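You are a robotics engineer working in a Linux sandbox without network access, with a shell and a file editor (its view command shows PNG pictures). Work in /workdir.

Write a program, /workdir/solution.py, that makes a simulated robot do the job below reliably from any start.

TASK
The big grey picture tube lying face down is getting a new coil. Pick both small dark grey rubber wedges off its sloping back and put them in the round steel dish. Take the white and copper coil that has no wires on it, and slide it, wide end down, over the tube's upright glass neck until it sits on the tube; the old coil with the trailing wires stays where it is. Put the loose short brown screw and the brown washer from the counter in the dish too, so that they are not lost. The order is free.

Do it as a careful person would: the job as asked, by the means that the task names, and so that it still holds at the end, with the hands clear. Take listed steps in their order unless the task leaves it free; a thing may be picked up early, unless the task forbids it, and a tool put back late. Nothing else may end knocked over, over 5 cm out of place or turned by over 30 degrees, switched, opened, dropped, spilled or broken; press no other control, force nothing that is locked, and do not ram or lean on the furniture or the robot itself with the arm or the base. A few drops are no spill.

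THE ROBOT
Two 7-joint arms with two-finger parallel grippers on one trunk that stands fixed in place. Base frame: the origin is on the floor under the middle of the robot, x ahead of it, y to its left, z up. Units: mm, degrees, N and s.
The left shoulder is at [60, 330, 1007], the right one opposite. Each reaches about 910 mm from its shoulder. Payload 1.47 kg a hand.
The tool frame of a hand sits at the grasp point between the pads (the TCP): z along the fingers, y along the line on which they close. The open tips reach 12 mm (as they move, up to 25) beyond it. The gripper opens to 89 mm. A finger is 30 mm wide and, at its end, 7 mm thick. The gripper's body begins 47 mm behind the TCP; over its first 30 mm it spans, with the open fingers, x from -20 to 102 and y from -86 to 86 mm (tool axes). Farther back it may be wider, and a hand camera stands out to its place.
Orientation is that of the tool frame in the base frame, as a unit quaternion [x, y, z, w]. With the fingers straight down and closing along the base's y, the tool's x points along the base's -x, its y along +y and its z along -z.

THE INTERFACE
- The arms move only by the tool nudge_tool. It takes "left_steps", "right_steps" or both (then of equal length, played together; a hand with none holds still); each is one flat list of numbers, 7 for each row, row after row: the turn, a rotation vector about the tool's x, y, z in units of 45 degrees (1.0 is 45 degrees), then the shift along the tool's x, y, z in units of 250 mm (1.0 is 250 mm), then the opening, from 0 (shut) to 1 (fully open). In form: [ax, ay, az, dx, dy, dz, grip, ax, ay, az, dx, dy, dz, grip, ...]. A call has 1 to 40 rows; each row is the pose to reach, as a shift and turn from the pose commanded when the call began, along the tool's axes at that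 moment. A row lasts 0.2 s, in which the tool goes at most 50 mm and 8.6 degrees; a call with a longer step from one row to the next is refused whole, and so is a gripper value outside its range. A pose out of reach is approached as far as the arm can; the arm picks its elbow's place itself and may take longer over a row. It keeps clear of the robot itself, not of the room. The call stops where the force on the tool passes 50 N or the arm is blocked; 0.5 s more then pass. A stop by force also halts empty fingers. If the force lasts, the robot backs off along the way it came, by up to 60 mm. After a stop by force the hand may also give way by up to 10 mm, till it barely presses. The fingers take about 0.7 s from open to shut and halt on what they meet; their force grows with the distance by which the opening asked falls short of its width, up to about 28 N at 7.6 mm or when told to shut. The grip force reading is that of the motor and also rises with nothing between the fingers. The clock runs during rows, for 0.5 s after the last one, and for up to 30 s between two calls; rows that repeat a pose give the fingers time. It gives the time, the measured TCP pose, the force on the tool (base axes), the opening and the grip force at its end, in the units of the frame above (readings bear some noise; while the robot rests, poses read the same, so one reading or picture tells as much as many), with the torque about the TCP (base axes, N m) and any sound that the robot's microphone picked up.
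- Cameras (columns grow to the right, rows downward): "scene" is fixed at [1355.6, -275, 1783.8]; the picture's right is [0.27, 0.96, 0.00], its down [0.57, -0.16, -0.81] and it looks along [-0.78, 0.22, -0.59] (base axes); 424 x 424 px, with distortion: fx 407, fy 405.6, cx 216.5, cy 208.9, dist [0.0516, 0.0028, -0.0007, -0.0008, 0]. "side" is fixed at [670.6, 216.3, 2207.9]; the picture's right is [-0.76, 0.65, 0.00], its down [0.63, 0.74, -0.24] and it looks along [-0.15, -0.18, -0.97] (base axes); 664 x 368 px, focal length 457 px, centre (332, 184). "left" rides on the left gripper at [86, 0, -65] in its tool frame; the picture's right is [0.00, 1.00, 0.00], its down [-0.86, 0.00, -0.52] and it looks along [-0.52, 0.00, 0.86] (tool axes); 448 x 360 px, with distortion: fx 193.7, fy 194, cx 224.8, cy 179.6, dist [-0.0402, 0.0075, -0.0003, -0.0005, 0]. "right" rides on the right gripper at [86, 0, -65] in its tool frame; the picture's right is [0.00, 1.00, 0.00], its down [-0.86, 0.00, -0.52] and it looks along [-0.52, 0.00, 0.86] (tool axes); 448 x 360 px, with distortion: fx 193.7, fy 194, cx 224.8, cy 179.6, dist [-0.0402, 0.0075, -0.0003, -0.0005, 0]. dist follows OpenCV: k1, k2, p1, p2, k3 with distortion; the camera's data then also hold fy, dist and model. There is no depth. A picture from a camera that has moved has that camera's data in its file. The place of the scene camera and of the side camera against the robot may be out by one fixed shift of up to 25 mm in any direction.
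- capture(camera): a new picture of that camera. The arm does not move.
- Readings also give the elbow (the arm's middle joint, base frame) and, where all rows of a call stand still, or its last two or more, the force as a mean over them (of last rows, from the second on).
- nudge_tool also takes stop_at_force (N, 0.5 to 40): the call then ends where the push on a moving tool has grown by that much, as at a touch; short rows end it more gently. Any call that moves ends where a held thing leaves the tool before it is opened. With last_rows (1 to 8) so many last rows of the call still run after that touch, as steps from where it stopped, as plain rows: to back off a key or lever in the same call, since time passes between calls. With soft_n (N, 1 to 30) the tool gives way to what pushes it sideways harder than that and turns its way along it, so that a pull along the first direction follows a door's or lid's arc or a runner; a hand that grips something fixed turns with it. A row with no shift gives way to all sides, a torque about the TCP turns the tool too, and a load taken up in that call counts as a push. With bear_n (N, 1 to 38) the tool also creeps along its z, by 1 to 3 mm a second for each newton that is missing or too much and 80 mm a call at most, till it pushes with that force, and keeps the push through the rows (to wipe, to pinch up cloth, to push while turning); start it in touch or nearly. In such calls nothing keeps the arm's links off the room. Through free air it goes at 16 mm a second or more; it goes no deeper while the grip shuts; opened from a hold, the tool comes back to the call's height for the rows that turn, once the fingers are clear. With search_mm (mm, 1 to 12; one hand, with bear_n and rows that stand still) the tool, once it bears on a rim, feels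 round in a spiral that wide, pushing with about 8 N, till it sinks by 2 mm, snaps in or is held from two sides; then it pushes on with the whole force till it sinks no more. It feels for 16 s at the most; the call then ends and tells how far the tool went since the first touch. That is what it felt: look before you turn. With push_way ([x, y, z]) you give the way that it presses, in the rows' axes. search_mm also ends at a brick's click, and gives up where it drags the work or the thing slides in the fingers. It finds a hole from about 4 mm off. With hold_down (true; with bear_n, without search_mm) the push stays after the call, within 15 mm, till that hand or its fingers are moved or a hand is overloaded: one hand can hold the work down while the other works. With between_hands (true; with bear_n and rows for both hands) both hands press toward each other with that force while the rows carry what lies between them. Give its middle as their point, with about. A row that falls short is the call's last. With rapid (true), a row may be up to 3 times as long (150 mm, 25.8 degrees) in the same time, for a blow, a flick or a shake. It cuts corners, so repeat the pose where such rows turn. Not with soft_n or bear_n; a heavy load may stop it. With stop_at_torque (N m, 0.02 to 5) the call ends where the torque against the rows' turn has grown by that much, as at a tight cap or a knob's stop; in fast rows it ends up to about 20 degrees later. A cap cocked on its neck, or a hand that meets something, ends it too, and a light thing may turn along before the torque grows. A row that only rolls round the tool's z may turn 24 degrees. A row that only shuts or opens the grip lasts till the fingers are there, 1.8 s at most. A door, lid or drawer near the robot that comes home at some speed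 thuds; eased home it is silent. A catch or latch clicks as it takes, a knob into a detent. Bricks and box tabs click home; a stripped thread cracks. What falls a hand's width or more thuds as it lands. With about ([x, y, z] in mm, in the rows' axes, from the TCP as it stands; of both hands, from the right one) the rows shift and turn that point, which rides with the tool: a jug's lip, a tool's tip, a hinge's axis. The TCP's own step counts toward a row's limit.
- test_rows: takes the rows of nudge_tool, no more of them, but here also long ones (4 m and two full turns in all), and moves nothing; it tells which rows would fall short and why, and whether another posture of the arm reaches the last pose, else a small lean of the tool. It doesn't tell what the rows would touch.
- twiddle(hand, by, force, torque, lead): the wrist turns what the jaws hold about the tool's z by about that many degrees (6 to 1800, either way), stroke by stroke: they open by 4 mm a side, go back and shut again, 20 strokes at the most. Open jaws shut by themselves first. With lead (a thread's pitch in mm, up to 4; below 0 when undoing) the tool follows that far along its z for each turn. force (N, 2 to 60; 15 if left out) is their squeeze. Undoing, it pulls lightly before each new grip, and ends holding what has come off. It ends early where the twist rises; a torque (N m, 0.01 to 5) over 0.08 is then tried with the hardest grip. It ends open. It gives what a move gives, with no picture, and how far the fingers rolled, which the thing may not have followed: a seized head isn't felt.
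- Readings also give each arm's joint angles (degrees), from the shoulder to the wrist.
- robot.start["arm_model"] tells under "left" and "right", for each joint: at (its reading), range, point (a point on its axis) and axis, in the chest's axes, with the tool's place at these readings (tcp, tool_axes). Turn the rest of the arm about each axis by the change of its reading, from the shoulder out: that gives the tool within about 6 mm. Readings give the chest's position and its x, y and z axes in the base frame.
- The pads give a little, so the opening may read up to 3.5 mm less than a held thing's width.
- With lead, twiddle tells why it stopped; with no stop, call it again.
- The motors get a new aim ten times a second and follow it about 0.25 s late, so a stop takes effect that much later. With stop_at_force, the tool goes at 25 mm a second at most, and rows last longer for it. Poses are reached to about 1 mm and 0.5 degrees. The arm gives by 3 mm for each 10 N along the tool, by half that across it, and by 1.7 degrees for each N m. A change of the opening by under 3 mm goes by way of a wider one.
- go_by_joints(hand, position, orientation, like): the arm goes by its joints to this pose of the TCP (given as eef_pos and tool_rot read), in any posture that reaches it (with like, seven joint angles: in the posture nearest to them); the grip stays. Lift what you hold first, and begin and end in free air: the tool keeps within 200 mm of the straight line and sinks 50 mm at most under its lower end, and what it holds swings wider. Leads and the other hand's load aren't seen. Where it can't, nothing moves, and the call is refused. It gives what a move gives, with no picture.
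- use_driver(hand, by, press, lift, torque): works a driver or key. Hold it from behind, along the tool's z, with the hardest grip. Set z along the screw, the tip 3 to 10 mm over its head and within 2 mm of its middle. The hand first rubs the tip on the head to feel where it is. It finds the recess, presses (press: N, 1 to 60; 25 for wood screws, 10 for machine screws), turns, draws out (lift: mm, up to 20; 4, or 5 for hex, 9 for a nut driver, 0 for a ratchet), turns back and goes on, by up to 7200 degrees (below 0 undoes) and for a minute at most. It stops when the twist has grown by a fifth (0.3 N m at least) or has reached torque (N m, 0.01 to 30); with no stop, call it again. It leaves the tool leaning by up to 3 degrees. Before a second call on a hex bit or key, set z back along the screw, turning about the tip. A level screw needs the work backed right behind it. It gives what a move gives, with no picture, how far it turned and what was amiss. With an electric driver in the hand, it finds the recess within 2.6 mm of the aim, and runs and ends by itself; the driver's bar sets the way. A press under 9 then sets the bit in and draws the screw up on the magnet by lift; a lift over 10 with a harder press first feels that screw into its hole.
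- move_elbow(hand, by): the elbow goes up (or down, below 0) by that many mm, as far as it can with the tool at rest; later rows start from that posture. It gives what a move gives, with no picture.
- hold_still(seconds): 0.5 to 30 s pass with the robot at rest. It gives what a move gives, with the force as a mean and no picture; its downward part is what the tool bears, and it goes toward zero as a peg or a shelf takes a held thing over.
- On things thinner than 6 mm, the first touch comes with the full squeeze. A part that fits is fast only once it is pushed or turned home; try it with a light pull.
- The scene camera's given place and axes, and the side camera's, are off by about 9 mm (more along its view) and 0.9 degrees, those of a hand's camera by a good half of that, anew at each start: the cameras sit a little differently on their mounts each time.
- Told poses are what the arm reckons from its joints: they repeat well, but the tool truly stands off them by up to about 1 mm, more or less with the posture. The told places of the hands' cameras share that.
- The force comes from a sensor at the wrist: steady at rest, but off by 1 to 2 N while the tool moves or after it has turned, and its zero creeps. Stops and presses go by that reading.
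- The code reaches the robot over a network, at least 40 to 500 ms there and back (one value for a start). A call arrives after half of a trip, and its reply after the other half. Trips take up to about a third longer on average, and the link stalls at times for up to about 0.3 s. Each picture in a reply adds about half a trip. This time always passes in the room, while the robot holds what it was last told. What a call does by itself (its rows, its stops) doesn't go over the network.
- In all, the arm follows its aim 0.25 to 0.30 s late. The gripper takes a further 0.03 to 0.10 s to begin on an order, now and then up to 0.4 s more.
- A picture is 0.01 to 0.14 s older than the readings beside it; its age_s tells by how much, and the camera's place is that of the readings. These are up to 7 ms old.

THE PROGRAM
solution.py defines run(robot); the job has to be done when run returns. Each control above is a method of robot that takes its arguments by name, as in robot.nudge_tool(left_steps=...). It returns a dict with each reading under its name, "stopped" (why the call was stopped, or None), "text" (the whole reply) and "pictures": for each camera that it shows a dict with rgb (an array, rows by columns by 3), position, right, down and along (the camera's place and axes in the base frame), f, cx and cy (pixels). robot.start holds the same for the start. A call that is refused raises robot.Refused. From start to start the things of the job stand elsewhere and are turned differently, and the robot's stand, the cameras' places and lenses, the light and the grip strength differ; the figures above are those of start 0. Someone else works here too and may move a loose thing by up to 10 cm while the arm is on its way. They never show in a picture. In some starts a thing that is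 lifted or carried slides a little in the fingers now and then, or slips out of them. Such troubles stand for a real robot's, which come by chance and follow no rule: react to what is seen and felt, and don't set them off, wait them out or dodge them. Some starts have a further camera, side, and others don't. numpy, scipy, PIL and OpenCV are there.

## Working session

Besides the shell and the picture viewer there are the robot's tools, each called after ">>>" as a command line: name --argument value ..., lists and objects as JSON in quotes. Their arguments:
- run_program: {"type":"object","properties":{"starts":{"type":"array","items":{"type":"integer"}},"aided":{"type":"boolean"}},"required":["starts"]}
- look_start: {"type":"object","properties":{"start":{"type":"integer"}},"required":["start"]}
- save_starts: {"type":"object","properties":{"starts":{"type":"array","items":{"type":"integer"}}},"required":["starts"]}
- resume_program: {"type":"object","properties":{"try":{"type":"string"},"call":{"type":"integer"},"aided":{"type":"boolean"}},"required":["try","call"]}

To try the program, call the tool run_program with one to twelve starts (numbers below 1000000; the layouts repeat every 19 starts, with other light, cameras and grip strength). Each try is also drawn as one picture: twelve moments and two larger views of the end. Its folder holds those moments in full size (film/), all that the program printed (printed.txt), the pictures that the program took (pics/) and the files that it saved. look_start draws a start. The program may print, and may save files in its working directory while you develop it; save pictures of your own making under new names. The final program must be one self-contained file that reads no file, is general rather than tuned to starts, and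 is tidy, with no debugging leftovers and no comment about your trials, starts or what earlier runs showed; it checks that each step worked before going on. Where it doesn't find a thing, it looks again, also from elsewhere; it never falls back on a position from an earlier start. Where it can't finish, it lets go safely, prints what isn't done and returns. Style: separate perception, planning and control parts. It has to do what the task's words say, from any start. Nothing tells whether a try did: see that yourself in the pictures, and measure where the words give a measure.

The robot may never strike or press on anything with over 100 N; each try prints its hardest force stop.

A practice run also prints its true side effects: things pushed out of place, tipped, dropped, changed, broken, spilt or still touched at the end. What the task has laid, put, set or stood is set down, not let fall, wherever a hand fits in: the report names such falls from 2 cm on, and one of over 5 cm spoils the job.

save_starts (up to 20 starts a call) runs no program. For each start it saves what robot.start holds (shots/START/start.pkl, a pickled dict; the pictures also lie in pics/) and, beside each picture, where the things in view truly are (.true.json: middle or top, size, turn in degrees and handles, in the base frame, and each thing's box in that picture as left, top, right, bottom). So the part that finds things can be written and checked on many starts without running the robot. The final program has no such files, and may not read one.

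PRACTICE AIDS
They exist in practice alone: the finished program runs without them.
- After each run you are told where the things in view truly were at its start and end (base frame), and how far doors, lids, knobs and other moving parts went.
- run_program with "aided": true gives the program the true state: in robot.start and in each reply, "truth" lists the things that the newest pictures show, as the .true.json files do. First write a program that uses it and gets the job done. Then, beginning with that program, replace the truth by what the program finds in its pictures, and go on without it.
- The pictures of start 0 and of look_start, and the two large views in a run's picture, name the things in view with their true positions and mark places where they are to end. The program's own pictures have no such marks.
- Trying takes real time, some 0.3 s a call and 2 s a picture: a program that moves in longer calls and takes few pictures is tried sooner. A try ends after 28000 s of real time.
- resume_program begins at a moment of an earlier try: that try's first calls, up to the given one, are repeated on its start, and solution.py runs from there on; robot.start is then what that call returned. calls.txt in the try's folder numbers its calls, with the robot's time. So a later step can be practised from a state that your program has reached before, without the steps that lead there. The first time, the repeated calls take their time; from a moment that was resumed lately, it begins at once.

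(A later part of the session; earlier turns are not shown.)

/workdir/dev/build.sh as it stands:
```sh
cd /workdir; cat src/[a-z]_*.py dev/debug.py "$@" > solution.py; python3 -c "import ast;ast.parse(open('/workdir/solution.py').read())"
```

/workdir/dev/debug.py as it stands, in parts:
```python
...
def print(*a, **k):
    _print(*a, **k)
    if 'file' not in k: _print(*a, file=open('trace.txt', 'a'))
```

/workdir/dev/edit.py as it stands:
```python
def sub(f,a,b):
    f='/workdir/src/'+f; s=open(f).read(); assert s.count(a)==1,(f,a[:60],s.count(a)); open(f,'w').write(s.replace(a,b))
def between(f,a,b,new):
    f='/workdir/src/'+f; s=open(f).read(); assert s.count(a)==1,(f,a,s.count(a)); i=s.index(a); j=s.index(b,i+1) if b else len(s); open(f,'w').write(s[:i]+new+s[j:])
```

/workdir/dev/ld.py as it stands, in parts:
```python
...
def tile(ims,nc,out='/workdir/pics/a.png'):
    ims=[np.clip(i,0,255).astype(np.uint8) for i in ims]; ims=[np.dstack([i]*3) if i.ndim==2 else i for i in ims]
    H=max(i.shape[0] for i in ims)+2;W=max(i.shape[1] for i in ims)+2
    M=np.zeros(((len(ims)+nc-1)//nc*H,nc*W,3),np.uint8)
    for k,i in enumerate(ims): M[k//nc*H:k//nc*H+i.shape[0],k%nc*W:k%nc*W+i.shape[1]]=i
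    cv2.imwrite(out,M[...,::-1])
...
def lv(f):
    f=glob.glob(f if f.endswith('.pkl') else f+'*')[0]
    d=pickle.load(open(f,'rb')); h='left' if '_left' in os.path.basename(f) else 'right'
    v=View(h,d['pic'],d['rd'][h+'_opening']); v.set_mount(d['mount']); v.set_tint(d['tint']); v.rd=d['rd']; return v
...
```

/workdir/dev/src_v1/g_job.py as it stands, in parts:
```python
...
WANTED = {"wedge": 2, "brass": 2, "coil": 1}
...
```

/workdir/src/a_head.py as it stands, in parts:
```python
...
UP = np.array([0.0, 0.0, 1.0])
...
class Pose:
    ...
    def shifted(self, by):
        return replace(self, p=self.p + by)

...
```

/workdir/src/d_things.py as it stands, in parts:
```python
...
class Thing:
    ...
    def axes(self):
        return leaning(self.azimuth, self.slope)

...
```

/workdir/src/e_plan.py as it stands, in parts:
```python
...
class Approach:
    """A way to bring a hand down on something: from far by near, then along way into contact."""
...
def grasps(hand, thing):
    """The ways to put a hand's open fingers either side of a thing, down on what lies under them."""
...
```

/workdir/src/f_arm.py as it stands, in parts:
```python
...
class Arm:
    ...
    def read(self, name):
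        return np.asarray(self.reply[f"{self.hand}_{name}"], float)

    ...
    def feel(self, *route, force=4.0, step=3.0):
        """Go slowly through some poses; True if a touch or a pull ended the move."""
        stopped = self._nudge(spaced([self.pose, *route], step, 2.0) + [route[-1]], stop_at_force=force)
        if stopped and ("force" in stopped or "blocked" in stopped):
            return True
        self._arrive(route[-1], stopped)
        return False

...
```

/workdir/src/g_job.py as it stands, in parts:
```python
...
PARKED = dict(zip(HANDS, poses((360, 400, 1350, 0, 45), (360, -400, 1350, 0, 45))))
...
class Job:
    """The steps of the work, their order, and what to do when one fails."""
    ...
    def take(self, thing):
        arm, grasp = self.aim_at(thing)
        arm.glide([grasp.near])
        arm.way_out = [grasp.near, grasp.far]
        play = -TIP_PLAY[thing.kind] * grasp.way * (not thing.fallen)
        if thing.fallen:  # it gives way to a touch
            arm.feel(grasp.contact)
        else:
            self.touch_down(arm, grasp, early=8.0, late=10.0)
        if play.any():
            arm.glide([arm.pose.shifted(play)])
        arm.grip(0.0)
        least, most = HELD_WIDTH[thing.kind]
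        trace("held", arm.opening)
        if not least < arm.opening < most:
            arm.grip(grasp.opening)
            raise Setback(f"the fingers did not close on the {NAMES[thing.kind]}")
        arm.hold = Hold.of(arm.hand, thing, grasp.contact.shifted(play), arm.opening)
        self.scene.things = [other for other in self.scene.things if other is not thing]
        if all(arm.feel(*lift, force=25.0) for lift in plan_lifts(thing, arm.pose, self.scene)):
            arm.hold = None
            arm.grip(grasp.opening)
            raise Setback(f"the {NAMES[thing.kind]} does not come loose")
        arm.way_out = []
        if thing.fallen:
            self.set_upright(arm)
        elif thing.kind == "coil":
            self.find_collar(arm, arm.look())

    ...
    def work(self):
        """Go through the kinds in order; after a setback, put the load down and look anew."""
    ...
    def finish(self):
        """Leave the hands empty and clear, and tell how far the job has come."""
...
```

```bash
cd /workdir; grep -v "^snap\|^spot" runs/048_start89/trace.txt | cut -c1-200 | sed -n 14,62p; python3 - <<'EOF'
exec(open('/workdir/dev/ld.py').read())
F = sorted(glob.glob('/workdir/runs/048_start89/snap*'), key=lambda f: int(os.path.basename(f)[4:].split('_')[0]))[9:15]
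print([os.path.basename(f) for f in F]); tile([lv(f).rgb for f in F], 3)
EOF
```

```text
fitted [  1.5   4.3 -68.5] 0.16
coil [ 730.6 -828.1 1009.9] 0.26
dish [ 564.9 -233.3] 0.64
copper [ 924.6 -180.3] 2.56
fallen [ 935.7 -219.1  939.4  359.5  112.7] -0.32
survey [('coil', [986.0, -220.0, 964.0]), ('brass', [689.0, -129.0, 900.0]), ('brass', [623.0, -383.0, 900.0])] {'wedge': [], 'brass': []}
   r [ 565.  -233.3 1078.5] 61 0 29.9 [0.2 2.3 1.6] 
dish [ 566.1 -234.9] 0.72
count wedge 2028 2028 2
count brass 0 0 0
grasp coil right [ 891.6 -220.5  927.4] 191.81 -40.68 2.99
   r [ 820.2 -280.5 1012.8] 192 -40 73.3 [-0.4  6.   6.2] 
fallen again [4.8 0.6 0. ] 0.8
   r [ 869.1 -236.2  956.3] 192 -41 73.3 [-0.1 -0.4  0.2] 
fallen again [ 0.9 -0.   0. ] 0.84
   r [ 869.  -237.1  957. ] 192 -41 73.3 [-0.7  0.4 -0.6] 
   r [ 883.8 -224.6  941.2] 192 -41 73.3 [0.6 0.4 1.1] stopped in row 12 (right hand): the force on the tool changed by as much as was asked; the
held 51.7
   r [ 883.2 -225.6  965.4] 192 -40 51.2 [ 0.4 -0.1 -3.5] 
   r [ 882.7 -221.2 1001.4] 189 -40 0.0 [-0.2 -0.9 -0.1] stopped in row 11 (right hand): the held thing left the tool; the commanded pose is now th
Setback: the coil slipped out of the fingers.
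   r [ 378.5 -396.9 1337.6] 7 42 69.2 [ 0.5 -5.8 -6.1] 
   r [ 361.  -400.4 1350.3] 0 45 69.2 [ 0.7 -5.5 -6. ] 
   l [ 430.   219.8 1330.2] 20 48 0.0 [-0.1  0.3  0.9] 
   l [ 480.1   40.4 1319.1] -25 40 0.0 [-0.4  0.4  0.2] 
   l [ 559.3  180.1 1330.8] -5 30 0.0 [-0.4  0.3  0.2] 
   l [ 520.3  419.5 1338.6] -15 35 0.0 [-0.1 -0.2  0.1] 
   l [ 359.9  400.5 1350. ] 0 45 0.0 [0.1 0.1 0.4] 
   r [ 430.  -419.4 1299.6] 15 38 0.0 [ 0.3 -5.8 -5.6] 
   r [ 579.7 -379.9 1280.7] -10 30 0.0 [ 0.8 -5.5 -5.7] 
   r [ 538.4 -130.3 1300.3] 5 25 0.0 [ 0.9 -5.5 -5.8] 
   r [ 470.  -159.9 1320. ] 40 48 0.0 [ 0.3 -5.2 -5.5] 
   r [ 360.1 -400.2 1350.1] 0 45 0.0 [ 0.9 -5.8 -6. ] 
fitted [  1.6   2.1 -65.5] 0.16
coil [ 904.  -198.9 1009.9] 0.21
dish [ 565.6 -233.4] 0.66
copper [ 924.6 -175.4] 1.83
fallen [ 948.8 -207.8  942.5   15.7  103. ] -0.27
survey [('brass', [689.0, -130.0, 900.0]), ('brass', [622.0, -384.0, 900.0])] {'wedge': [1014.0, 1014.0], 'brass': []}
Setback: no coil is in sight.
   l [ 399.8  365.4 1330.2] 0 45 0.0 [-0.3  0.4  0.1] 
   l [ 480.   144.5 1330.1] 35 48 0.0 [-0.1 -0.2  0.4] 
   l [ 540.4  336.1 1330.3] 0 25 0.0 [-0.3 -0.5  0.7] 
   l [ 459.3  513.9 1330.2] -40 55 0.0 [-0.4 -0.1  0.2] 
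   l [ 360.3  400.  1349.4] 0 45 0.0 [-0.2  0.4  0.4] 
   r [ 400.7 -294.8 1329.9] 0 45 0.0 [ 0.8 -5.7 -5.6] 
   r [ 520.  -75. 1320.] -35 42 0.0 [ 1.2 -5.1 -5.6] 
   r [ 620.2 -225.2 1290.8] 5 28 0.0 [ 0.7 -5.6 -5.6] 
   r [ 470.6 -445.8 1299.4] 45 55 0.0 [ 0.5 -4.9 -5.2] 
['snap09_right_find_again.pkl', 'snap10_right_find_again.pkl', 'snap11_left_survey.pkl', 'snap12_left_survey.pkl', 'snap13_left_survey.pkl', 'snap14_left_survey.pkl']
```

View /workdir/pics/a.png

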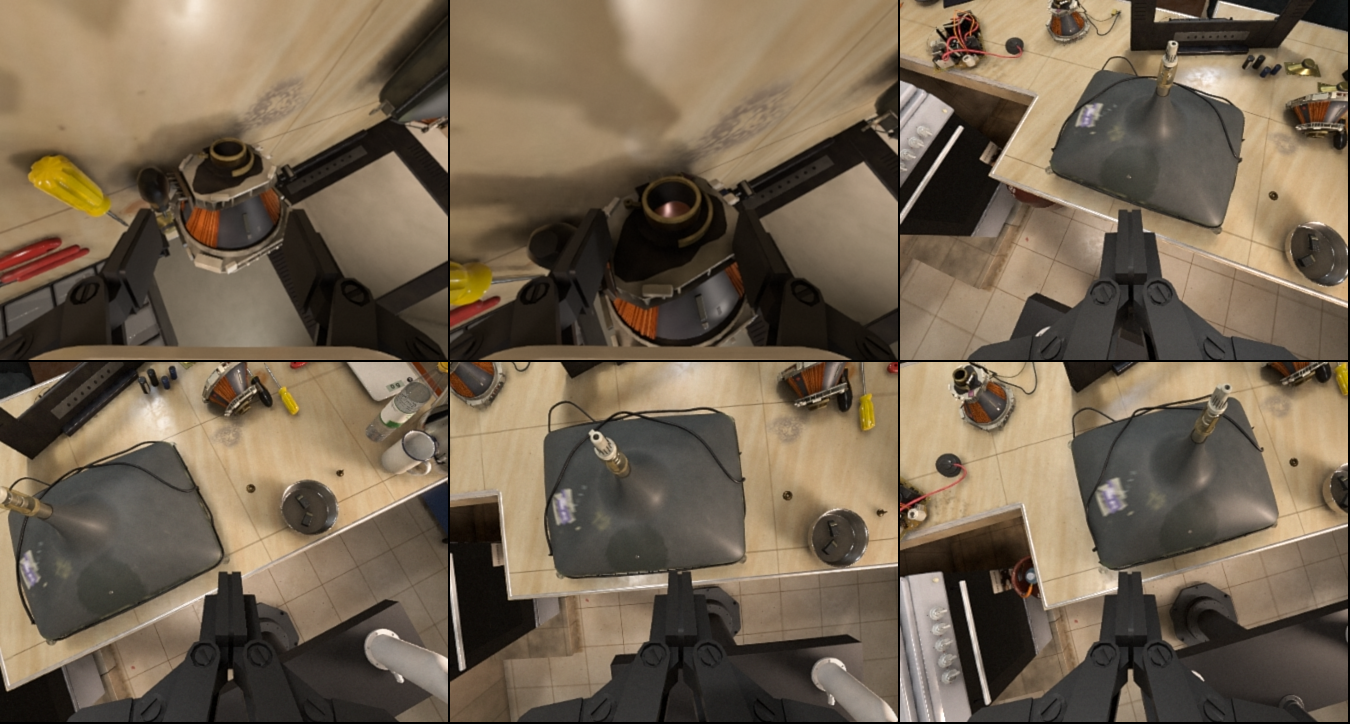

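```bash
cd /workdir && cat > /tmp/e.py <<'EOF'
exec(open('/workdir/dev/edit.py').read())
sub('g_job.py', '''        if thing.fallen:  # it gives way to a touch
            arm.feel(grasp.contact)
''', '''        if thing.fallen:  # it gives way to the fingers, or else they give way to it
            for clearance in (0.0, 5.0, 8.0):
                if not arm.feel(grasp.contact.shifted(clearance * thing.axes[:, 2])):
                    break
''')
EOF
python3 /tmp/e.py; cat > dev/x10.py <<'EOF'

PASSES, MOST_SETBACKS = 1, 2
WANTED["wedge"] = WANTED["brass"] = 0
def run(robot):
    job = Job(robot)
    job.grasps.append(Approach('left', PARKED['left'], -UP, 73.0))
    try:
        job.work()
    finally:
        job.finish()
EOF
sh dev/build.sh dev/x10.py
```

```text
(no output)
```

>>> resume_program --try "047_start89" --call 97

```text
start 89: the program ran to its end; ended at 378 s after 61 calls; force stops 0; side effects: spare yoke tipped; spare yoke was dropped, not set down; picture: runs/049_start89/film.png
truly, at the start (base frame, mm): rubber wedge middle [623.0, 277.0, 1050.0], turned 163.0 degrees; steel parts dish middle [566.0, -233.0, 921.0], turned -58.0 degrees; rubber wedge middle [676.0, 166.0, 1052.0], turned -112.0 degrees; spare yoke middle [837.0, -160.0, 955.0], turned 107.0 degrees; picture tube middle [737.0, 246.0, 1066.0], turned -90.0 degrees; tube screw middle [622.0, -384.0, 911.0], turned 50.0 degrees; tube washer middle [690.0, -130.0, 901.0], turned -3.0 degrees; lid middle [690.0, -555.0, 1110.0], turned -90.0 degrees
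truly, at the end (base frame, mm): rubber wedge middle [544.0, -223.0, 921.0], turned 131.0 degrees; steel parts dish middle [566.0, -233.0, 921.0], turned -58.0 degrees; rubber wedge middle [593.0, -234.0, 920.0], turned -170.0 degrees; spare yoke middle [952.0, -203.0, 949.0], turned 17.0 degrees; picture tube middle [737.0, 246.0, 1066.0], turned -90.0 degrees; tube screw middle [622.0, -384.0, 911.0], turned 50.0 degrees; tube washer middle [690.0, -130.0, 901.0], turned -3.0 degrees; lid middle [690.0, -555.0, 1110.0], turned -90.0 degrees
Setback: the coil slipped out of the fingers.
Setback: no coil is in sight.
Not in place: 1 x coil.
```

```bash
cd /workdir && ls && ls bak src dev | head -100 && wc -l src/* && diff -r src bak/src_047
```

```text
bak
dev
pics
runs
shots
solution.py
src
start0
bak:
final_a.py
final_b.py
src_033
src_042
src_044
src_047

dev:
base.py
build.sh
debug.py
drop.sh
e1.py
e2.py
e3.py
e4.py
e5.py
edit.py
fc.py
final.py
knuck.cache
ld.py
lg.sh
log.sh
p1.py
rec.sh
show.py
solution_033.py
solution_v1.py
src_v1
summ.py
t1.py
t10.py
t11.py
t12.py
t13.py
t14.py
t15.py
t16.py
t17.py
t18.py
t19.py
t2.py
t20.py
t21.py
t22.py
t23.py
t24.py
t25.py
t26.py
t27.py
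t28.py
t29.py
t3.py
t30.py
t31.py
t32.py
t33.py
t34.py
t35.py
t36.py
t37.py
t4.py
t40.py
t41.py
t42.py
t43.py
t44.py
t45.py
t46.py
t47.py
t48.py
t49.py
t5.py
t50.py
t51.py
t52.py
t53.py
t54.py
t55.py
t56.py
t57.py
t58.py
t59.py
t6.py
t7.py
t8.py
t9.py
up.py
x1.py
x10.py
x2.py
x3.py
x4.py
x5.py
x6.py
x7.py
x8.py
x9.py
  210 src/a_head.py
  191 src/b_view.py
  115 src/c_find.py
  403 src/d_things.py
  419 src/e_plan.py
  140 src/f_arm.py
  459 src/g_job.py
 1937 total
diff -r src/a_head.py bak/src_047/a_head.py
19c19
< FULL_OPENING, EASY_TILT = 89.0, 45.0
---
> FULL_OPENING = 89.0
134,137c134
<         """The pose that has given axes; a bank too small to be meant is left out.
< 
<         Its azimuth may pass 180 where the wrist gets to a banked pose sooner that way round.
<         """
---
>         """The pose that has given axes; a bank too small to be meant is left out."""
141,145c138
<         azimuth, bank = azimuth_of(ahead), bank * (abs(bank) > 2.0)
<         halves = np.radians([azimuth, tilt - EASY_TILT, bank]) / 2
<         if bank and np.prod(np.cos(halves)) + np.prod(np.sin(halves)) < 0:
<             azimuth -= 360.0 * np.sign(azimuth)
<         return cls(p, azimuth, tilt, bank)
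---
>         return cls(p, azimuth_of(ahead), tilt, bank * (abs(bank) > 2.0))
165,168d157
< 
<     def twist_from(self, azimuth):
<         """How far the tool is turned from where the wrist holds it easily toward an azimuth."""
<         return np.degrees(np.linalg.norm(turn_between(self.R, tool_axes(azimuth, EASY_TILT))))
diff -r src/d_things.py bak/src_047/d_things.py
179c179
<     if fit.fun > -0.3 or not within_reach(middle + (COIL_TOP - COIL_MIDDLE) * axis):
---
>     if fit.fun > -0.3 or not within_reach(middle):
diff -r src/e_plan.py bak/src_047/e_plan.py
190c190
<     opening, toward = GRASP_OPENING[thing.kind], azimuth_of(thing.foot - SHOULDERS[hand])
---
>     opening = GRASP_OPENING[thing.kind]
206,207c206
<                 for grasp, pose in turned
<                 if abs(pose.bank) < 65 and pose.twist_from(0.0) < 176 and pose.twist_from(toward) < 168]
---
>                 for grasp, pose in turned if abs(pose.bank) < 65 and abs(pose.azimuth) < 172]
215c214
<     found = []
---
>     found, toward = [], azimuth_of(thing.foot - SHOULDERS[hand])
diff -r src/g_job.py bak/src_047/g_job.py
236,239c236,237
<         if thing.fallen:  # it gives way to the fingers, or else they give way to it
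<             for clearance in (0.0, 5.0, 8.0):
<                 if not arm.feel(grasp.contact.shifted(clearance * thing.axes[:, 2])):
<                     break
---
>         if thing.fallen:  # it gives way to a touch
>             arm.feel(grasp.contact)
```

```bash
cd /workdir && cat runs/049_start89/trace.txt | tail -80; cat runs/049_start89/printed.txt | tail -30
```

```text
   l [ 360.3  399.5 1350.6] 0 45 88.7 [-0.1 -0.2  0.2] 
   r [ 359.7 -399.2 1350.1] 0 45 88.7 [0.4 0.1 0. ] 
   l [ 400.   329.8 1329.9] 0 45 0.0 [-0.2  0.2  0.4] 
snap 0 survey t 260.3
   l [ 479.2  110.3 1330.1] 35 48 0.0 [0.1 0.2 0.5] 
snap 1 survey t 263.4
   l [ 539.3  299.8 1329.1] 0 25 0.0 [-0.4 -0.2  0.3] 
snap 2 survey t 266.7
   l [ 459.5  479.2 1329.7] -40 55 0.0 [ 0.3 -0.3  0. ] 
snap 3 survey t 270.4
   l [ 359.2  400.9 1349.7] 0 45 0.0 [-0.4 -0.1 -0.1] 
   r [ 399.9 -329.8 1329.7] 0 45 0.0 [0.3 0.  0.1] 
snap 4 survey t 276.9
   r [ 519.9 -109.6 1320.2] -35 42 0.0 [0.5 0.5 0.4] 
snap 5 survey t 280.2
   r [ 619.5 -260.7 1289.5] 5 28 0.0 [ 0.8  0.9 -0.2] 
snap 6 survey t 283.5
   r [ 470.  -479.7 1300.3] 45 55 0.0 [0.3 0.9 0.2] 
snap 7 survey t 286.9
   r [ 359.7 -400.4 1350.3] 0 45 0.0 [ 0.4  0.1 -0.3] 
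counter 901.1 neck [ 709.   249.7 1232.3]
fitted [ -0.3   3.5 -64. ] 0.18
coil [ 930.3 -196.8 1009.8] 0.21
dish [ 564.7 -233.5] 0.64
copper [ 924.6 -180.7] 2.57
fallen [ 935.4 -219.1  940.6  360.2  113.8] -0.32
survey [('coil', [986.0, -219.0, 966.0])] {'wedge': [], 'brass': []}
grasp coil right [ 891.5 -221.1  927.7] 193.46 -42.02 3.54
   r [ 802.7 -285.7 1020. ] 187 -39 73.3 [-0.4  6.   6.1] 
   r [ 819.1 -282.6 1011.5] 193 -42 73.3 [-0.5  6.   6.3] 
snap 8 find_again t 313.6
fallen again [4.6 1.  0. ] 0.8
   r [ 869.2 -236.9  955.6] 193 -42 73.3 [ 0.3 -0.1  0.4] 
snap 9 find_again t 318.9
fallen again [ 0.9 -0.1  0. ] 0.81
   r [ 868.3 -238.3  956.9] 194 -42 73.3 [0.  0.5 0.1] 
   r [ 882.2 -226.8  941.5] 193 -42 73.3 [ 0.  -0.2  0.4] stopped in row 10 (right hand): the force on the tool changed by as much as was asked; the
   r [ 882.7 -226.3  941.4] 193 -42 73.3 [-0.4  0.3  1.6] stopped in row 3 (right hand): the force on the tool changed by as much as was asked; the 
   r [ 882.7 -226.4  941.2] 193 -42 73.3 [-0.3  0.1  0.9] stopped in row 4 (right hand): the force on the tool changed by as much as was asked; the 
held 51.2
   r [ 882.3 -226.   965.8] 194 -42 51.2 [ 0.5 -0.4 -3.3] 
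   r [ 882.  -224.2 1002.6] 193 -42 0.0 [0.2 0.3 0.1] stopped in row 10 (right hand): the held thing left the tool; the commanded pose is now th
Setback: the coil slipped out of the fingers.
   r [ 384.3 -392.1 1333. ] 9 41 69.2 [ 0.7 -5.3 -5.6] 
   r [ 360.4 -399.9 1350.6] 0 45 69.2 [ 0.9 -6.1 -5.9] 
   l [ 429.9  219.8 1329.7] 20 48 0.0 [-0.3  0.6  0.3] 
snap 10 survey t 350.1
   l [ 479.6   40.6 1320.5] -25 40 0.0 [-0.1  0.   0. ] 
snap 11 survey t 353.6
   l [ 560.6  179.7 1330.3] -5 30 0.0 [-0.3  0.2  0.1] 
snap 12 survey t 356.2
   l [ 519.8  419.6 1341.4] -15 35 0.0 [-0.2  0.4  0.6] 
snap 13 survey t 359.3
   l [ 360.2  399.8 1349.5] 0 45 0.0 [-0.1 -0.2  0.3] 
   r [ 430.  -419.9 1299.4] 15 38 0.0 [ 1.1 -5.5 -5.7] 
snap 14 survey t 365.2
   r [ 580.1 -380.5 1280.6] -10 30 0.0 [ 1.3 -5.2 -5.8] 
snap 15 survey t 367.9
   r [ 540.  -130.2 1301.4] 5 25 0.0 [ 1.  -5.6 -5.9] 
snap 16 survey t 371.0
   r [ 470.2 -160.2 1320.2] 40 48 0.0 [ 0.9 -5.4 -5.4] 
snap 17 survey t 374.2
   r [ 359.3 -400.4 1349.2] 0 45 0.0 [ 1.  -5.5 -5.7] 
fitted [  1.3   2.2 -65.5] 0.17
coil [ 903.4 -199.4 1009.8] 0.19
dish [ 565.3 -233.2] 0.66
copper [ 924.6 -175.4] 1.86
fallen [ 956.6 -203.3  940.7  378.3  112.7] -0.28
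survey [] {'wedge': [], 'brass': []}
Setback: no coil is in sight.
Not in place: 1 x coil.
Setback: the coil slipped out of the fingers.
Setback: no coil is in sight.
Not in place: 1 x coil.
```

```bash
cd /workdir && cp bak/final_b.py solution.py && cat src/a_head.py src/b_view.py src/c_find.py
```

```text
"""Fit the spare deflection coil on a picture tube and clear the small parts into the dish.

The file has four parts: geometry, perception (what stands where, from the hand cameras),
planning (which hand, which grasp, which way) and control (moves, checks and retries).
Lengths are in mm, forces in N and angles in degrees, in the robot's base frame.
"""
import copy
import itertools
from dataclasses import dataclass, field, replace

import cv2
import numpy as np
from scipy import ndimage, optimize
from scipy.spatial.transform import Rotation

HANDS = ("left", "right")
SHOULDERS = {"left": np.array([60.0, 330.0, 1007.0]), "right": np.array([60.0, -330.0, 1007.0])}
UP = np.array([0.0, 0.0, 1.0])
FULL_OPENING, EASY_TILT = 89.0, 45.0
WANTED = {"wedge": 2, "coil": 1, "brass": 2}  # in the order of the work
NAMES = {"wedge": "rubber wedge", "coil": "coil", "brass": "screw or washer"}

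# Sizes of the things of the job; heights count from the thing's own foot.
DISH_RADIUS, DISH_RIM, DISH_FLOOR, DISH_ROOM = 74.0, 42.0, 14.0, 56.0
COIL_RADIUS, COIL_MIDDLE, COIL_BOARD, COIL_TOP = 83.0, 55.0, 87.5, 109.5
WEDGE_LENGTH, WEDGE_WIDTH = 42.0, 19.0
WEDGE_BAND, WEDGE_BAND_HEIGHT = 11.0, 9.0  # the pale band, from the middle toward the thin end
AREA_SEEN = {"wedge": 1080.0, "brass": 450.0}  # from above, in square mm
NECK_HEIGHT, TUBE_SIZE = 332.0, (495.0, 405.0)
SEATED_DEPTH = 67.0  # of the collar's top under the neck's tip, once the coil sits on the tube
TUBE_PROFILE = np.array([(0, NECK_HEIGHT), (15, NECK_HEIGHT), (16, 240), (30, 200), (50, 168),
                         (70, 149), (150, 126), (200, 104), (245, 78), (300, 50)]).T

# Round marks as concentric edges: radius, sense (1 is brighter outside, 0 is either) and weight.
NECK_TIP = ((3.0, 1, 0.65), (6.5, -1, 0.35))
KNUCKLE_SCREW = ((3.25, -1, 0.5), (4.5, 1, 0.5))
COLLAR = ((15.0, 1, 0.6), (18.5, -1, 0.4))
DISH_RIM_EDGE = ((72.5, 1, 0.3), (73.5, 0, 0.35))
DISH_FLOOR_EDGE = ((62.0, 0, 0.35),)


def trace(*what):
    print(*[np.round(w, 2 if np.ndim(w) == 0 else 1) if isinstance(w, (float, np.floating, np.ndarray)) else w for w in what], file=open('trace.txt', 'a'))


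# ======================================================================================
# Geometry
# ======================================================================================

def unit(v):
    v = np.asarray(v, float)
    return v / np.linalg.norm(v, axis=-1, keepdims=True)


def turn(rotvec):
    return cv2.Rodrigues(np.asarray(rotvec, float))[0]


def turn_between(a, b):
    """Rotation vector, in the axes of a, that takes orientation a to b."""
    return Rotation.from_matrix(a.T @ b).as_rotvec()


def heading(azimuth):
    return np.array([np.cos(np.radians(azimuth)), np.sin(np.radians(azimuth)), 0.0])


def azimuth_of(v):
    return float(np.degrees(np.arctan2(v[1], v[0])))


def wrapped(angle, period=360.0):
    return (angle + period / 2) % period - period / 2


def at_height(point, z):
    return np.array([point[0], point[1], z], float)


def apart(a, b):
    """Horizontal distance."""
    return float(np.hypot(a[0] - b[0], a[1] - b[1]))


def within_reach(places):
    spans = [np.linalg.norm(places[..., :2] - at[:2], axis=-1) for at in SHOULDERS.values()]
    return np.min(spans, axis=0) < 880


def tool_axes(azimuth, tilt):
    """Fingers lean by tilt from straight down toward azimuth, close level, camera on top."""
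    ahead, lean = heading(azimuth), np.radians(tilt)
    z = np.sin(lean) * ahead - np.cos(lean) * UP
    x = np.cos(lean) * ahead + np.sin(lean) * UP
    return np.column_stack([x, np.cross(z, x), z])


def tool_at(model, joints):
    """The place and axes of an arm's tool at some joint angles, in the chest's frame."""
    p, R = np.array(model["tcp"]), np.array(model["tool_axes"]).T
    for k in reversed(range(len(joints))):
        swing = turn(np.radians(joints[k] - model["at"][k]) * unit(model["axis"][k]))
        p, R = model["point"][k] + swing @ (p - model["point"][k]), swing @ R
    return p, R


def leaning(azimuth, angle):
    """The turn that raises the side of an upright thing that faces an azimuth by an angle."""
    return turn(np.radians(angle) * np.cross(heading(azimuth), UP))


def tip_reach(opening):
    """How far the finger tips stand beyond the TCP; they swing on 55 mm links."""
    swing = 35.5 - (FULL_OPENING - opening) / 2
    return float(np.sqrt(55.0 ** 2 - swing ** 2) - 30.0)


def tip_drop(opening, tilt):
    """How far the lowest corner of the fingers lies under the TCP."""
    lean = np.radians(tilt)
    return tip_reach(opening) * np.cos(lean) + 15.0 * abs(np.sin(lean))


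@dataclass(frozen=True)
class Pose:
    """A place of the TCP, with the tool turned as in tool_axes and then banked about its heading."""
    p: np.ndarray
    azimuth: float
    tilt: float
    bank: float = 0.0

    @classmethod
    def of(cls, p, R):
        """The pose that has given axes; a bank too small to be meant is left out.

        Its azimuth may pass 180 where the wrist gets to a banked pose sooner that way round.
        """
        _, across, along = R.T
        ahead, bank = unit(np.cross(UP, across)), -np.degrees(np.arcsin(across[2]))
        tilt = np.degrees(np.arctan2(along @ ahead, along @ np.cross(ahead, across)))
        azimuth, bank = azimuth_of(ahead), bank * (abs(bank) > 2.0)
        halves = np.radians([azimuth, tilt - EASY_TILT, bank]) / 2
        if bank and np.prod(np.cos(halves)) + np.prod(np.sin(halves)) < 0:
            azimuth -= 360.0 * np.sign(azimuth)
        return cls(p, azimuth, tilt, bank)

    @property
    def angles(self):
        return np.array([self.azimuth, self.tilt, self.bank])

    @property
    def R(self):
        level = tool_axes(self.azimuth, self.tilt)
        return turn(np.radians(self.bank) * heading(self.azimuth)) @ level if self.bank else level

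    def shifted(self, by):
        return replace(self, p=self.p + by)

    def toward(self, other, share):
        return Pose(self.p + share * (other.p - self.p),
                    *(self.angles + share * (other.angles - self.angles)))

    def turned(self, pivot, R):
        return Pose.of(pivot + R @ (self.p - pivot), R @ self.R)

    def twist_from(self, azimuth):
        """How far the tool is turned from where the wrist holds it easily toward an azimuth."""
        return np.degrees(np.linalg.norm(turn_between(self.R, tool_axes(azimuth, EASY_TILT))))

    def steps_to(self, other, length, angle):
        """How far another pose is, counted in steps of at most this length and angle."""
        swing = np.hypot(other.azimuth - self.azimuth,
                         abs(other.tilt - self.tilt) + abs(other.bank - self.bank))
        return max(np.linalg.norm(other.p - self.p) / length, swing / angle, 1e-6)


def spaced(route, length, angle, eased=False):
    """Poses along a route after its first, in equal steps or gathering and losing speed."""
    steps = np.cumsum([0.0] + [a.steps_to(b, length, angle) for a, b in zip(route, route[1:])])
    shares = np.linspace(0, 1, 1 + int(np.ceil(steps[-1] * (1.5 if eased else 1.0))))[1:]
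    shares = shares ** 2 * (3 - 2 * shares) if eased else shares
    places = np.interp(shares * steps[-1], steps, np.arange(len(route)))
    legs = np.minimum(places.astype(int), len(route) - 2)
    return [route[leg].toward(route[leg + 1], place - leg) for leg, place in zip(legs, places)]


class Grid:
    """A level raster: rows run along the base's x, columns along its y."""

    def __init__(self, low, high, cell):
        self.low, self.cell = np.asarray(low, float)[:2], cell
        self.shape = tuple(np.ceil((np.asarray(high)[:2] - self.low) / cell).astype(int) + 1)
        self.xy = self.low + cell * np.stack(np.indices(self.shape), -1)

    @classmethod
    def around(cls, point, reach, cell):
        return cls(np.asarray(point)[:2] - reach, np.asarray(point)[:2] + reach, cell)

    def points(self, z):
        return np.dstack([self.xy, np.broadcast_to(z, self.shape)])

    def place(self, index):
        return self.low + self.cell * np.asarray(index, float)

    def index(self, points):
        index = np.round((np.asarray(points)[..., :2] - self.low) / self.cell).astype(int)
        return tuple(np.moveaxis(np.clip(index, 0, np.array(self.shape) - 1), -1, 0))

    def distance_from(self, point):
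        return np.linalg.norm(self.xy - np.asarray(point)[:2], axis=-1)


# ======================================================================================
# Perception
# ======================================================================================

# ---- the hand cameras ----

CAMERA_AT = np.array([86.0, 0.0, -65.0])  # in the tool frame
CAMERA_AXES = np.array([[0.0, 1.0, 0.0], [-0.856, 0.0, -0.517], [-0.517, 0.0, 0.856]]).T
KNUCKLES = np.array([[15.0, -9.4, -23.1], [15.0, 10.15, -23.1]])  # screws on the shut fingers


class View:
    """A hand camera's picture, with the camera's place corrected for how it is mounted."""

    def __init__(self, hand, picture, opening):
        self.hand, self.opening = hand, opening
        self.rgb = np.ascontiguousarray(picture["rgb"])
        self.focal = np.array([picture["f"], picture.get("fy", picture["f"])])
        self.centre = np.array([picture["cx"], picture["cy"]])
        self.dist = np.asarray(picture.get("dist", np.zeros(5)), float)
        axes = np.column_stack([picture[k] for k in ("right", "down", "along")])
        self.told_p = np.asarray(picture["position"], float)
        self.told_R = Rotation.from_matrix(axes).as_matrix()
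        self.set_mount(np.zeros(6))
        self.set_tint(np.ones(3))

    def corrected(self, mount):
        """The camera's place and axes, given a shift and a turn in its own axes."""
        return self.told_p + self.told_R @ mount[:3], self.told_R @ turn(mount[3:])

    def set_mount(self, mount):
        self.p, self.R = self.corrected(mount)
        self._mask_hand(margin=4.0 if np.any(mount) else 11.0)

    def set_tint(self, tint):
        """Tones are logs of brightness, redness and yellowness; the lit counter has about 0, 0, 0."""
        r, g, b = np.log(self.rgb / np.asarray(tint) + 8.0).transpose(2, 0, 1)
        light, red, yellow = (r + g) / 2, r - g, (r + g) / 2 - b
        counter_hue = (np.abs(red) < 0.06) & (np.abs(yellow) < 0.1)
        level = np.percentile(light[counter_hue] if counter_hue.sum() > 2000 else light, 75)
        self.tones = np.dstack([light - level, red, yellow]).astype(np.float32)

    def project(self, points):
        local = (np.asarray(points, float) - self.p) @ self.R
        flat = np.clip(local[..., :2] / np.maximum(local[..., 2:], 1.0), -2.0, 2.0)
        x, y = flat[..., 0], flat[..., 1]
        k1, k2, p1, p2, k3 = self.dist
        r2 = x * x + y * y
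        radial = 1 + r2 * (k1 + r2 * (k2 + r2 * k3))
        bent = np.stack([x * radial + 2 * p1 * x * y + p2 * (r2 + 2 * x * x),
                         y * radial + 2 * p2 * x * y + p1 * (r2 + 2 * y * y)], -1)
        return np.where(local[..., 2:] > 1.0, bent * self.focal + self.centre, -1e3)

    def local_rays(self, pixels):
        flat = (np.asarray(pixels, float).reshape(-1, 1, 2) - self.centre) / self.focal
        flat = cv2.undistortPoints(flat, np.eye(3), self.dist)[:, 0]
        return unit(np.column_stack([flat, np.ones(len(flat))]))

    def sample(self, points, image=None):
        """The tones seen at a raster of points, and which of the points are in view."""
        uv = self.project(points).astype(np.float32)
        image = self.tones if image is None else image
        values = cv2.remap(image, uv[..., 0], uv[..., 1], cv2.INTER_CUBIC,
                           borderMode=cv2.BORDER_REPLICATE)
        return values, cv2.remap(self.clear, uv[..., 0], uv[..., 1], cv2.INTER_NEAREST) > 0

    def slide_to(self, point, z):
        """The point at height z that lies on the same line of sight."""
        return self.p + (point - self.p) * (z - self.p[2]) / (point[2] - self.p[2])

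    def of_the_hand(self):
        """The same picture, placed in the frame of the tool's y, z and x."""
        view = copy.copy(self)
        view.p, view.R = np.roll(CAMERA_AT, -1), np.roll(CAMERA_AXES, -1, axis=0)
        view.clear = np.ones_like(self.clear)
        return view

    def in_frame(self, origin, axes):
        """The same picture, placed in another frame."""
        view = copy.copy(self)
        view.p, view.R = (self.p - origin) @ axes, axes.T @ self.R
        return view

    def past(self, solids):
        """The same picture, less what some convex solids, each given by its corners, cover."""
        view = copy.copy(self)
        view.clear = self.clear.copy()
        for corners in solids:
            pixels = self.project(corners[(corners - self.p) @ self.R[:, 2] > 1.0])
            if len(pixels):
                cv2.fillConvexPoly(view.clear, cv2.convexHull(np.round(pixels).astype(np.int32)), 0)
        return view

    def _mask_hand(self, margin):
        """Mark as clear the pixels that the fingers, their links and the gripper's body leave free."""
        half, tip = self.opening / 2, tip_reach(self.opening)
        parts = [[(x, y, z) for x in (-22, 22) for y in (-52, 52) for z in (-50, -68)]]
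        for side in (-1, 1):
            parts.append([(x, side * (half + y), tip + z) for x in (-15, 15)
                          for y, z in ((0, 0), (7, 0), (0, -42), (13, -42))])
            parts.append([(x, side * y, z) for x in (-15, 15) for y, z in
                          ((half + 3, tip - 38), (half + 32, tip - 50), (12, -62), (58, -68))])
        to_base = self.told_R @ CAMERA_AXES.T
        self.clear = np.pad(np.ones(np.array(self.rgb.shape[:2]) - 2, np.uint8), 1)
        solids = [(np.array(corners) - CAMERA_AT) @ to_base.T + self.told_p for corners in parts]
        self.clear = (ndimage.distance_transform_edt(self.past(solids).clear) > margin).astype(np.uint8)


def match_features(views):
    """Features seen in two views: the views' numbers and the lines of sight, in camera axes."""
    sift, matcher = cv2.SIFT_create(contrastThreshold=0.015), cv2.BFMatcher()
    features = {}
    for number, view in enumerate(views):
        keys, descriptors = sift.detectAndCompute(cv2.cvtColor(view.rgb, cv2.COLOR_RGB2GRAY),
                                                  view.clear)
        if len(keys) > 2:
            features[number] = view.local_rays(np.array([key.pt for key in keys]) - 0.25), descriptors
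    matches = [((i, j), (features[i][0][best.queryIdx], features[j][0][best.trainIdx]))
               for i, j in itertools.combinations(features, 2)
               for best, second in matcher.knnMatch(features[i][1], features[j][1], k=2)
               if best.distance < 0.78 * second.distance]
    return np.array([numbers for numbers, _ in matches]), np.array([rays for _, rays in matches])


def cross_rays(p, a, q, b):
    """Where rays a from p and b from q pass each other: points, miss (pixels), and validity."""
    normal, base = np.cross(a, b), unit(q - p)
    sine = np.maximum(np.linalg.norm(normal, axis=1), 1e-6)
    s = np.sum(np.cross(q - p, b) * normal, axis=1) / sine ** 2
    t = np.sum(np.cross(q - p, a) * normal, axis=1) / sine ** 2
    spread = np.hypot(np.linalg.norm(np.cross(base, a), axis=1),
                      np.linalg.norm(np.cross(base, b), axis=1))
    miss = 200.0 * np.sum(normal * base, axis=1) / spread
    valid = (s > 80) & (t > 80) & (s < 1500) & (sine > 0.12)
    return (p + s[:, None] * a + q + t[:, None] * b) / 2, miss, valid


def sight_knuckles(views):
    """Lines of sight (in camera axes) to the two knuckle screws of one shut hand; or None."""
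    views, middle = [view.of_the_hand() for view in views], np.roll(KNUCKLES.mean(0), -1)
    grid = Grid.around(middle, 28, 0.3)
    scores = match_round(views, KNUCKLE_SCREW, grid, middle[2])
    first, _ = peak(scores, grid)
    second, _ = peak(scores * (np.abs(grid.distance_from(first) - 19.5) < 4), grid)
    screws, fits = zip(*(fit_round(views, KNUCKLE_SCREW, at_height(place, middle[2]), 1.5, 9, 0.2)
                         for place in sorted((first, second), key=lambda place: place[0])))
    return unit(np.array(screws) - views[0].p) @ views[0].R if min(fits) > 0.5 else None


def calibrate(views):
    """Find how each camera sits on its hand, and how each view departs from its told pose.

    Lines of sight to the same feature have to meet, and those to the knuckles to hit them.
    Corrects the views; returns the mounts and the features' places.
    """
    numbers, rays = match_features(views)
    knuckles = {hand: sight_knuckles([view for view in views if view.hand == hand]) for hand in HANDS}
    spreads = np.array([[5.0] * 3 + [0.008] * 3] * len(HANDS) + [[0.7] * 3 + [0.0013] * 3] * len(views))

    def corrections(x):
        """The mounts, and for each view its mount with its own departure."""
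        shifts = x.reshape(-1, 6) * spreads
        mounts = dict(zip(HANDS, shifts))
        return mounts, [mounts[view.hand] + own for view, own in zip(views, shifts[len(HANDS):])]

    def crossings(x):
        at, axes = map(np.array, zip(*map(View.corrected, views, corrections(x)[1])))
        sights = np.einsum("nkij,nkj->kni", axes[numbers], rays)
        return cross_rays(at[numbers[:, 0]], sights[0], at[numbers[:, 1]], sights[1])

    def misfits(x, use, tolerance):
        miss = crossings(x)[1][use]
        parts = [miss / np.sqrt(1 + np.abs(miss) / tolerance) / 0.3, x]
        for hand, mount in corrections(x)[0].items():
            if knuckles[hand] is not None:
                sights = unit(((KNUCKLES - CAMERA_AT) @ CAMERA_AXES - mount[:3]) @ turn(mount[3:]))
                parts.append(np.ravel(sights - knuckles[hand]) / 0.001)
        return np.concatenate(parts)

    x = optimize.least_squares(misfits, np.zeros(spreads.size), args=([], 1.0)).x
    for gate in (8.0, 3.0, 1.5):
        _, miss, valid = crossings(x)
        x = optimize.least_squares(misfits, x, args=(valid & (np.abs(miss) < gate), gate / 4),
                                   ftol=1e-4).x
    mounts, own_mounts = corrections(x)
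    for view, mount in zip(views, own_mounts):
        view.set_mount(mount)
    points, miss, valid = crossings(x)
    return mounts, points[valid & (np.abs(miss) < 0.8)]


def counter_height(points):
    """The counter is the level on which most features within arm's height lie."""
    z = points[(points[:, 2] > 500) & (points[:, 2] < 1200), 2]
    level = z[np.argmax((np.abs(z[:, None] - z) < 3.0).sum(1))]
    return float(np.median(z[np.abs(z - level) < 5.0]))


def counter_tint(views, points):
    """The colour that the counter, the commonest bright surface, has in one camera."""
    colours = np.concatenate([c[seen] for c, seen in
                              (v.sample(points, v.rgb.astype(np.float32)) for v in views)])
    bright = colours[colours.sum(1) > np.median(colours.sum(1))]
    return np.median(bright / bright.mean(1, keepdims=True), axis=0)


# ---- pictures laid on level rasters ----

def blur(image, sigma):
    return cv2.GaussianBlur(np.asarray(image, np.float32), (0, 0), sigma)


def disc(radius):
    size = 2 * int(round(radius)) + 1
    return cv2.getStructuringElement(cv2.MORPH_ELLIPSE, (size, size))


def mosaic(views, points):
    """The median of the tones that the views show at a raster of points; NaN where none does."""
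    layers = []
    for view in views:
        tones, seen = view.sample(points)
        layers.append(np.where(seen[..., None], tones, np.nan))
    layers = np.sort(layers, axis=0)
    count = np.maximum(np.isfinite(layers).sum(0, keepdims=True), 1)
    middle = [np.take_along_axis(layers, k, 0)[0] for k in ((count - 1) // 2, count // 2)]
    return (middle[0] + middle[1]) / 2


def blobs(mask, grid):
    """The cells of each connected patch of a mask, as places, largest patch first."""
    labels, count = ndimage.label(mask)
    return sorted((grid.xy[labels == k] for k in range(1, count + 1)), key=len, reverse=True)


def steps_seen(view, grid, z, faint=0.04):
    """Brightness steps at height z, as complex numbers of size up to 1, and how sharp the view is."""
    points = grid.points(z)
    light, seen = view.sample(points, view.tones[..., 0])
    pixel = np.linalg.norm(points[grid.shape[0] // 2, grid.shape[1] // 2] - view.p) / view.focal[0]
    along_x, along_y = np.gradient(blur(light, max(0.7, 0.4 * pixel / grid.cell)))
    step = (along_x + 1j * along_y) * np.float32(max(1.0, pixel / grid.cell))
    return step / np.hypot(np.abs(step), faint), seen / np.float32(pixel)


def edge_field(views, grid, z):
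    """The steps averaged over the views: as they are, and squared so that either sense counts.

    The third raster tells how well each cell is in view.
    """
    steps, weights = map(np.array, zip(*(steps_seen(view, grid, z) for view in views)))
    weights = weights / np.maximum(weights.sum(0), 0.5 * weights.sum(0).max() + 1e-9)
    return (weights * steps).sum(0), (weights * steps ** 2).sum(0), weights.sum(0)


def correlate(field_, kernel):
    return sum(cv2.filter2D(part(field_).astype(np.float32), -1, part(kernel).astype(np.float32),
                            borderType=cv2.BORDER_CONSTANT) for part in (np.real, np.imag))


def offsets(reach, cell):
    """Complex offsets x + iy of the cells of a kernel."""
    line = cell * np.arange(-np.ceil(reach / cell), np.ceil(reach / cell) + 1)
    return line[:, None] + 1j * line


def peak(score, grid):
    """The place of the highest score, finer than a cell, and that score."""
    index = np.array(np.unravel_index(np.argmax(score), score.shape))
    padded, shift = np.pad(score, 1, mode="edge"), []
    for step in np.eye(2, dtype=int):
        low, top, high = (padded[tuple(index + 1 + k * step)] for k in (-1, 0, 1))
        shift.append(0.5 * (high - low) / max(2 * top - low - high, 1e-9))
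    return grid.place(index + shift), float(score.max())


def match_round(views, edges, grid, z, least_seen=1.0):
    """For each cell, how well the views show a level round mark about it at height z.

    Hidden parts of the mark do not count against it while a share of least_seen is in view.
    """
    signed, either, seen = edge_field(views, grid, z)
    at, score = offsets(edges[-1][0] + 2 * grid.cell, grid.cell), 0.0
    outward = np.exp(1j * np.angle(at))
    for radius, sense, weight in edges:
        ring = np.exp(-0.5 * ((np.abs(at) - radius) / (0.7 * grid.cell)) ** 2)
        ring /= ring.sum()
        match = (sense * correlate(signed, ring * outward) if sense else
                 correlate(either, ring * outward ** 2))
        share_seen = np.maximum(correlate(seen, ring), least_seen) if least_seen < 1 else 1.0
        score += weight * match / share_seen
    return score


def fit_round(views, edges, guess, reach, rise, cell):
    """The centre of a round mark within reach of a guess and rise of its height, and its score."""
    fits = []
    for z in guess[2] + np.arange(-rise, rise + 0.1, 1.5):
        centre = np.mean([view.slide_to(guess, z) for view in views], axis=0)
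        grid = Grid.around(centre, reach + edges[-1][0] + 3 * cell, cell)
        scores = match_round(views, edges, grid, z) * (grid.distance_from(centre) < reach)
        place, score = peak(scores, grid)
        fits.append((at_height(place, z), score))
    return max(fits, key=lambda fit: fit[1])
```

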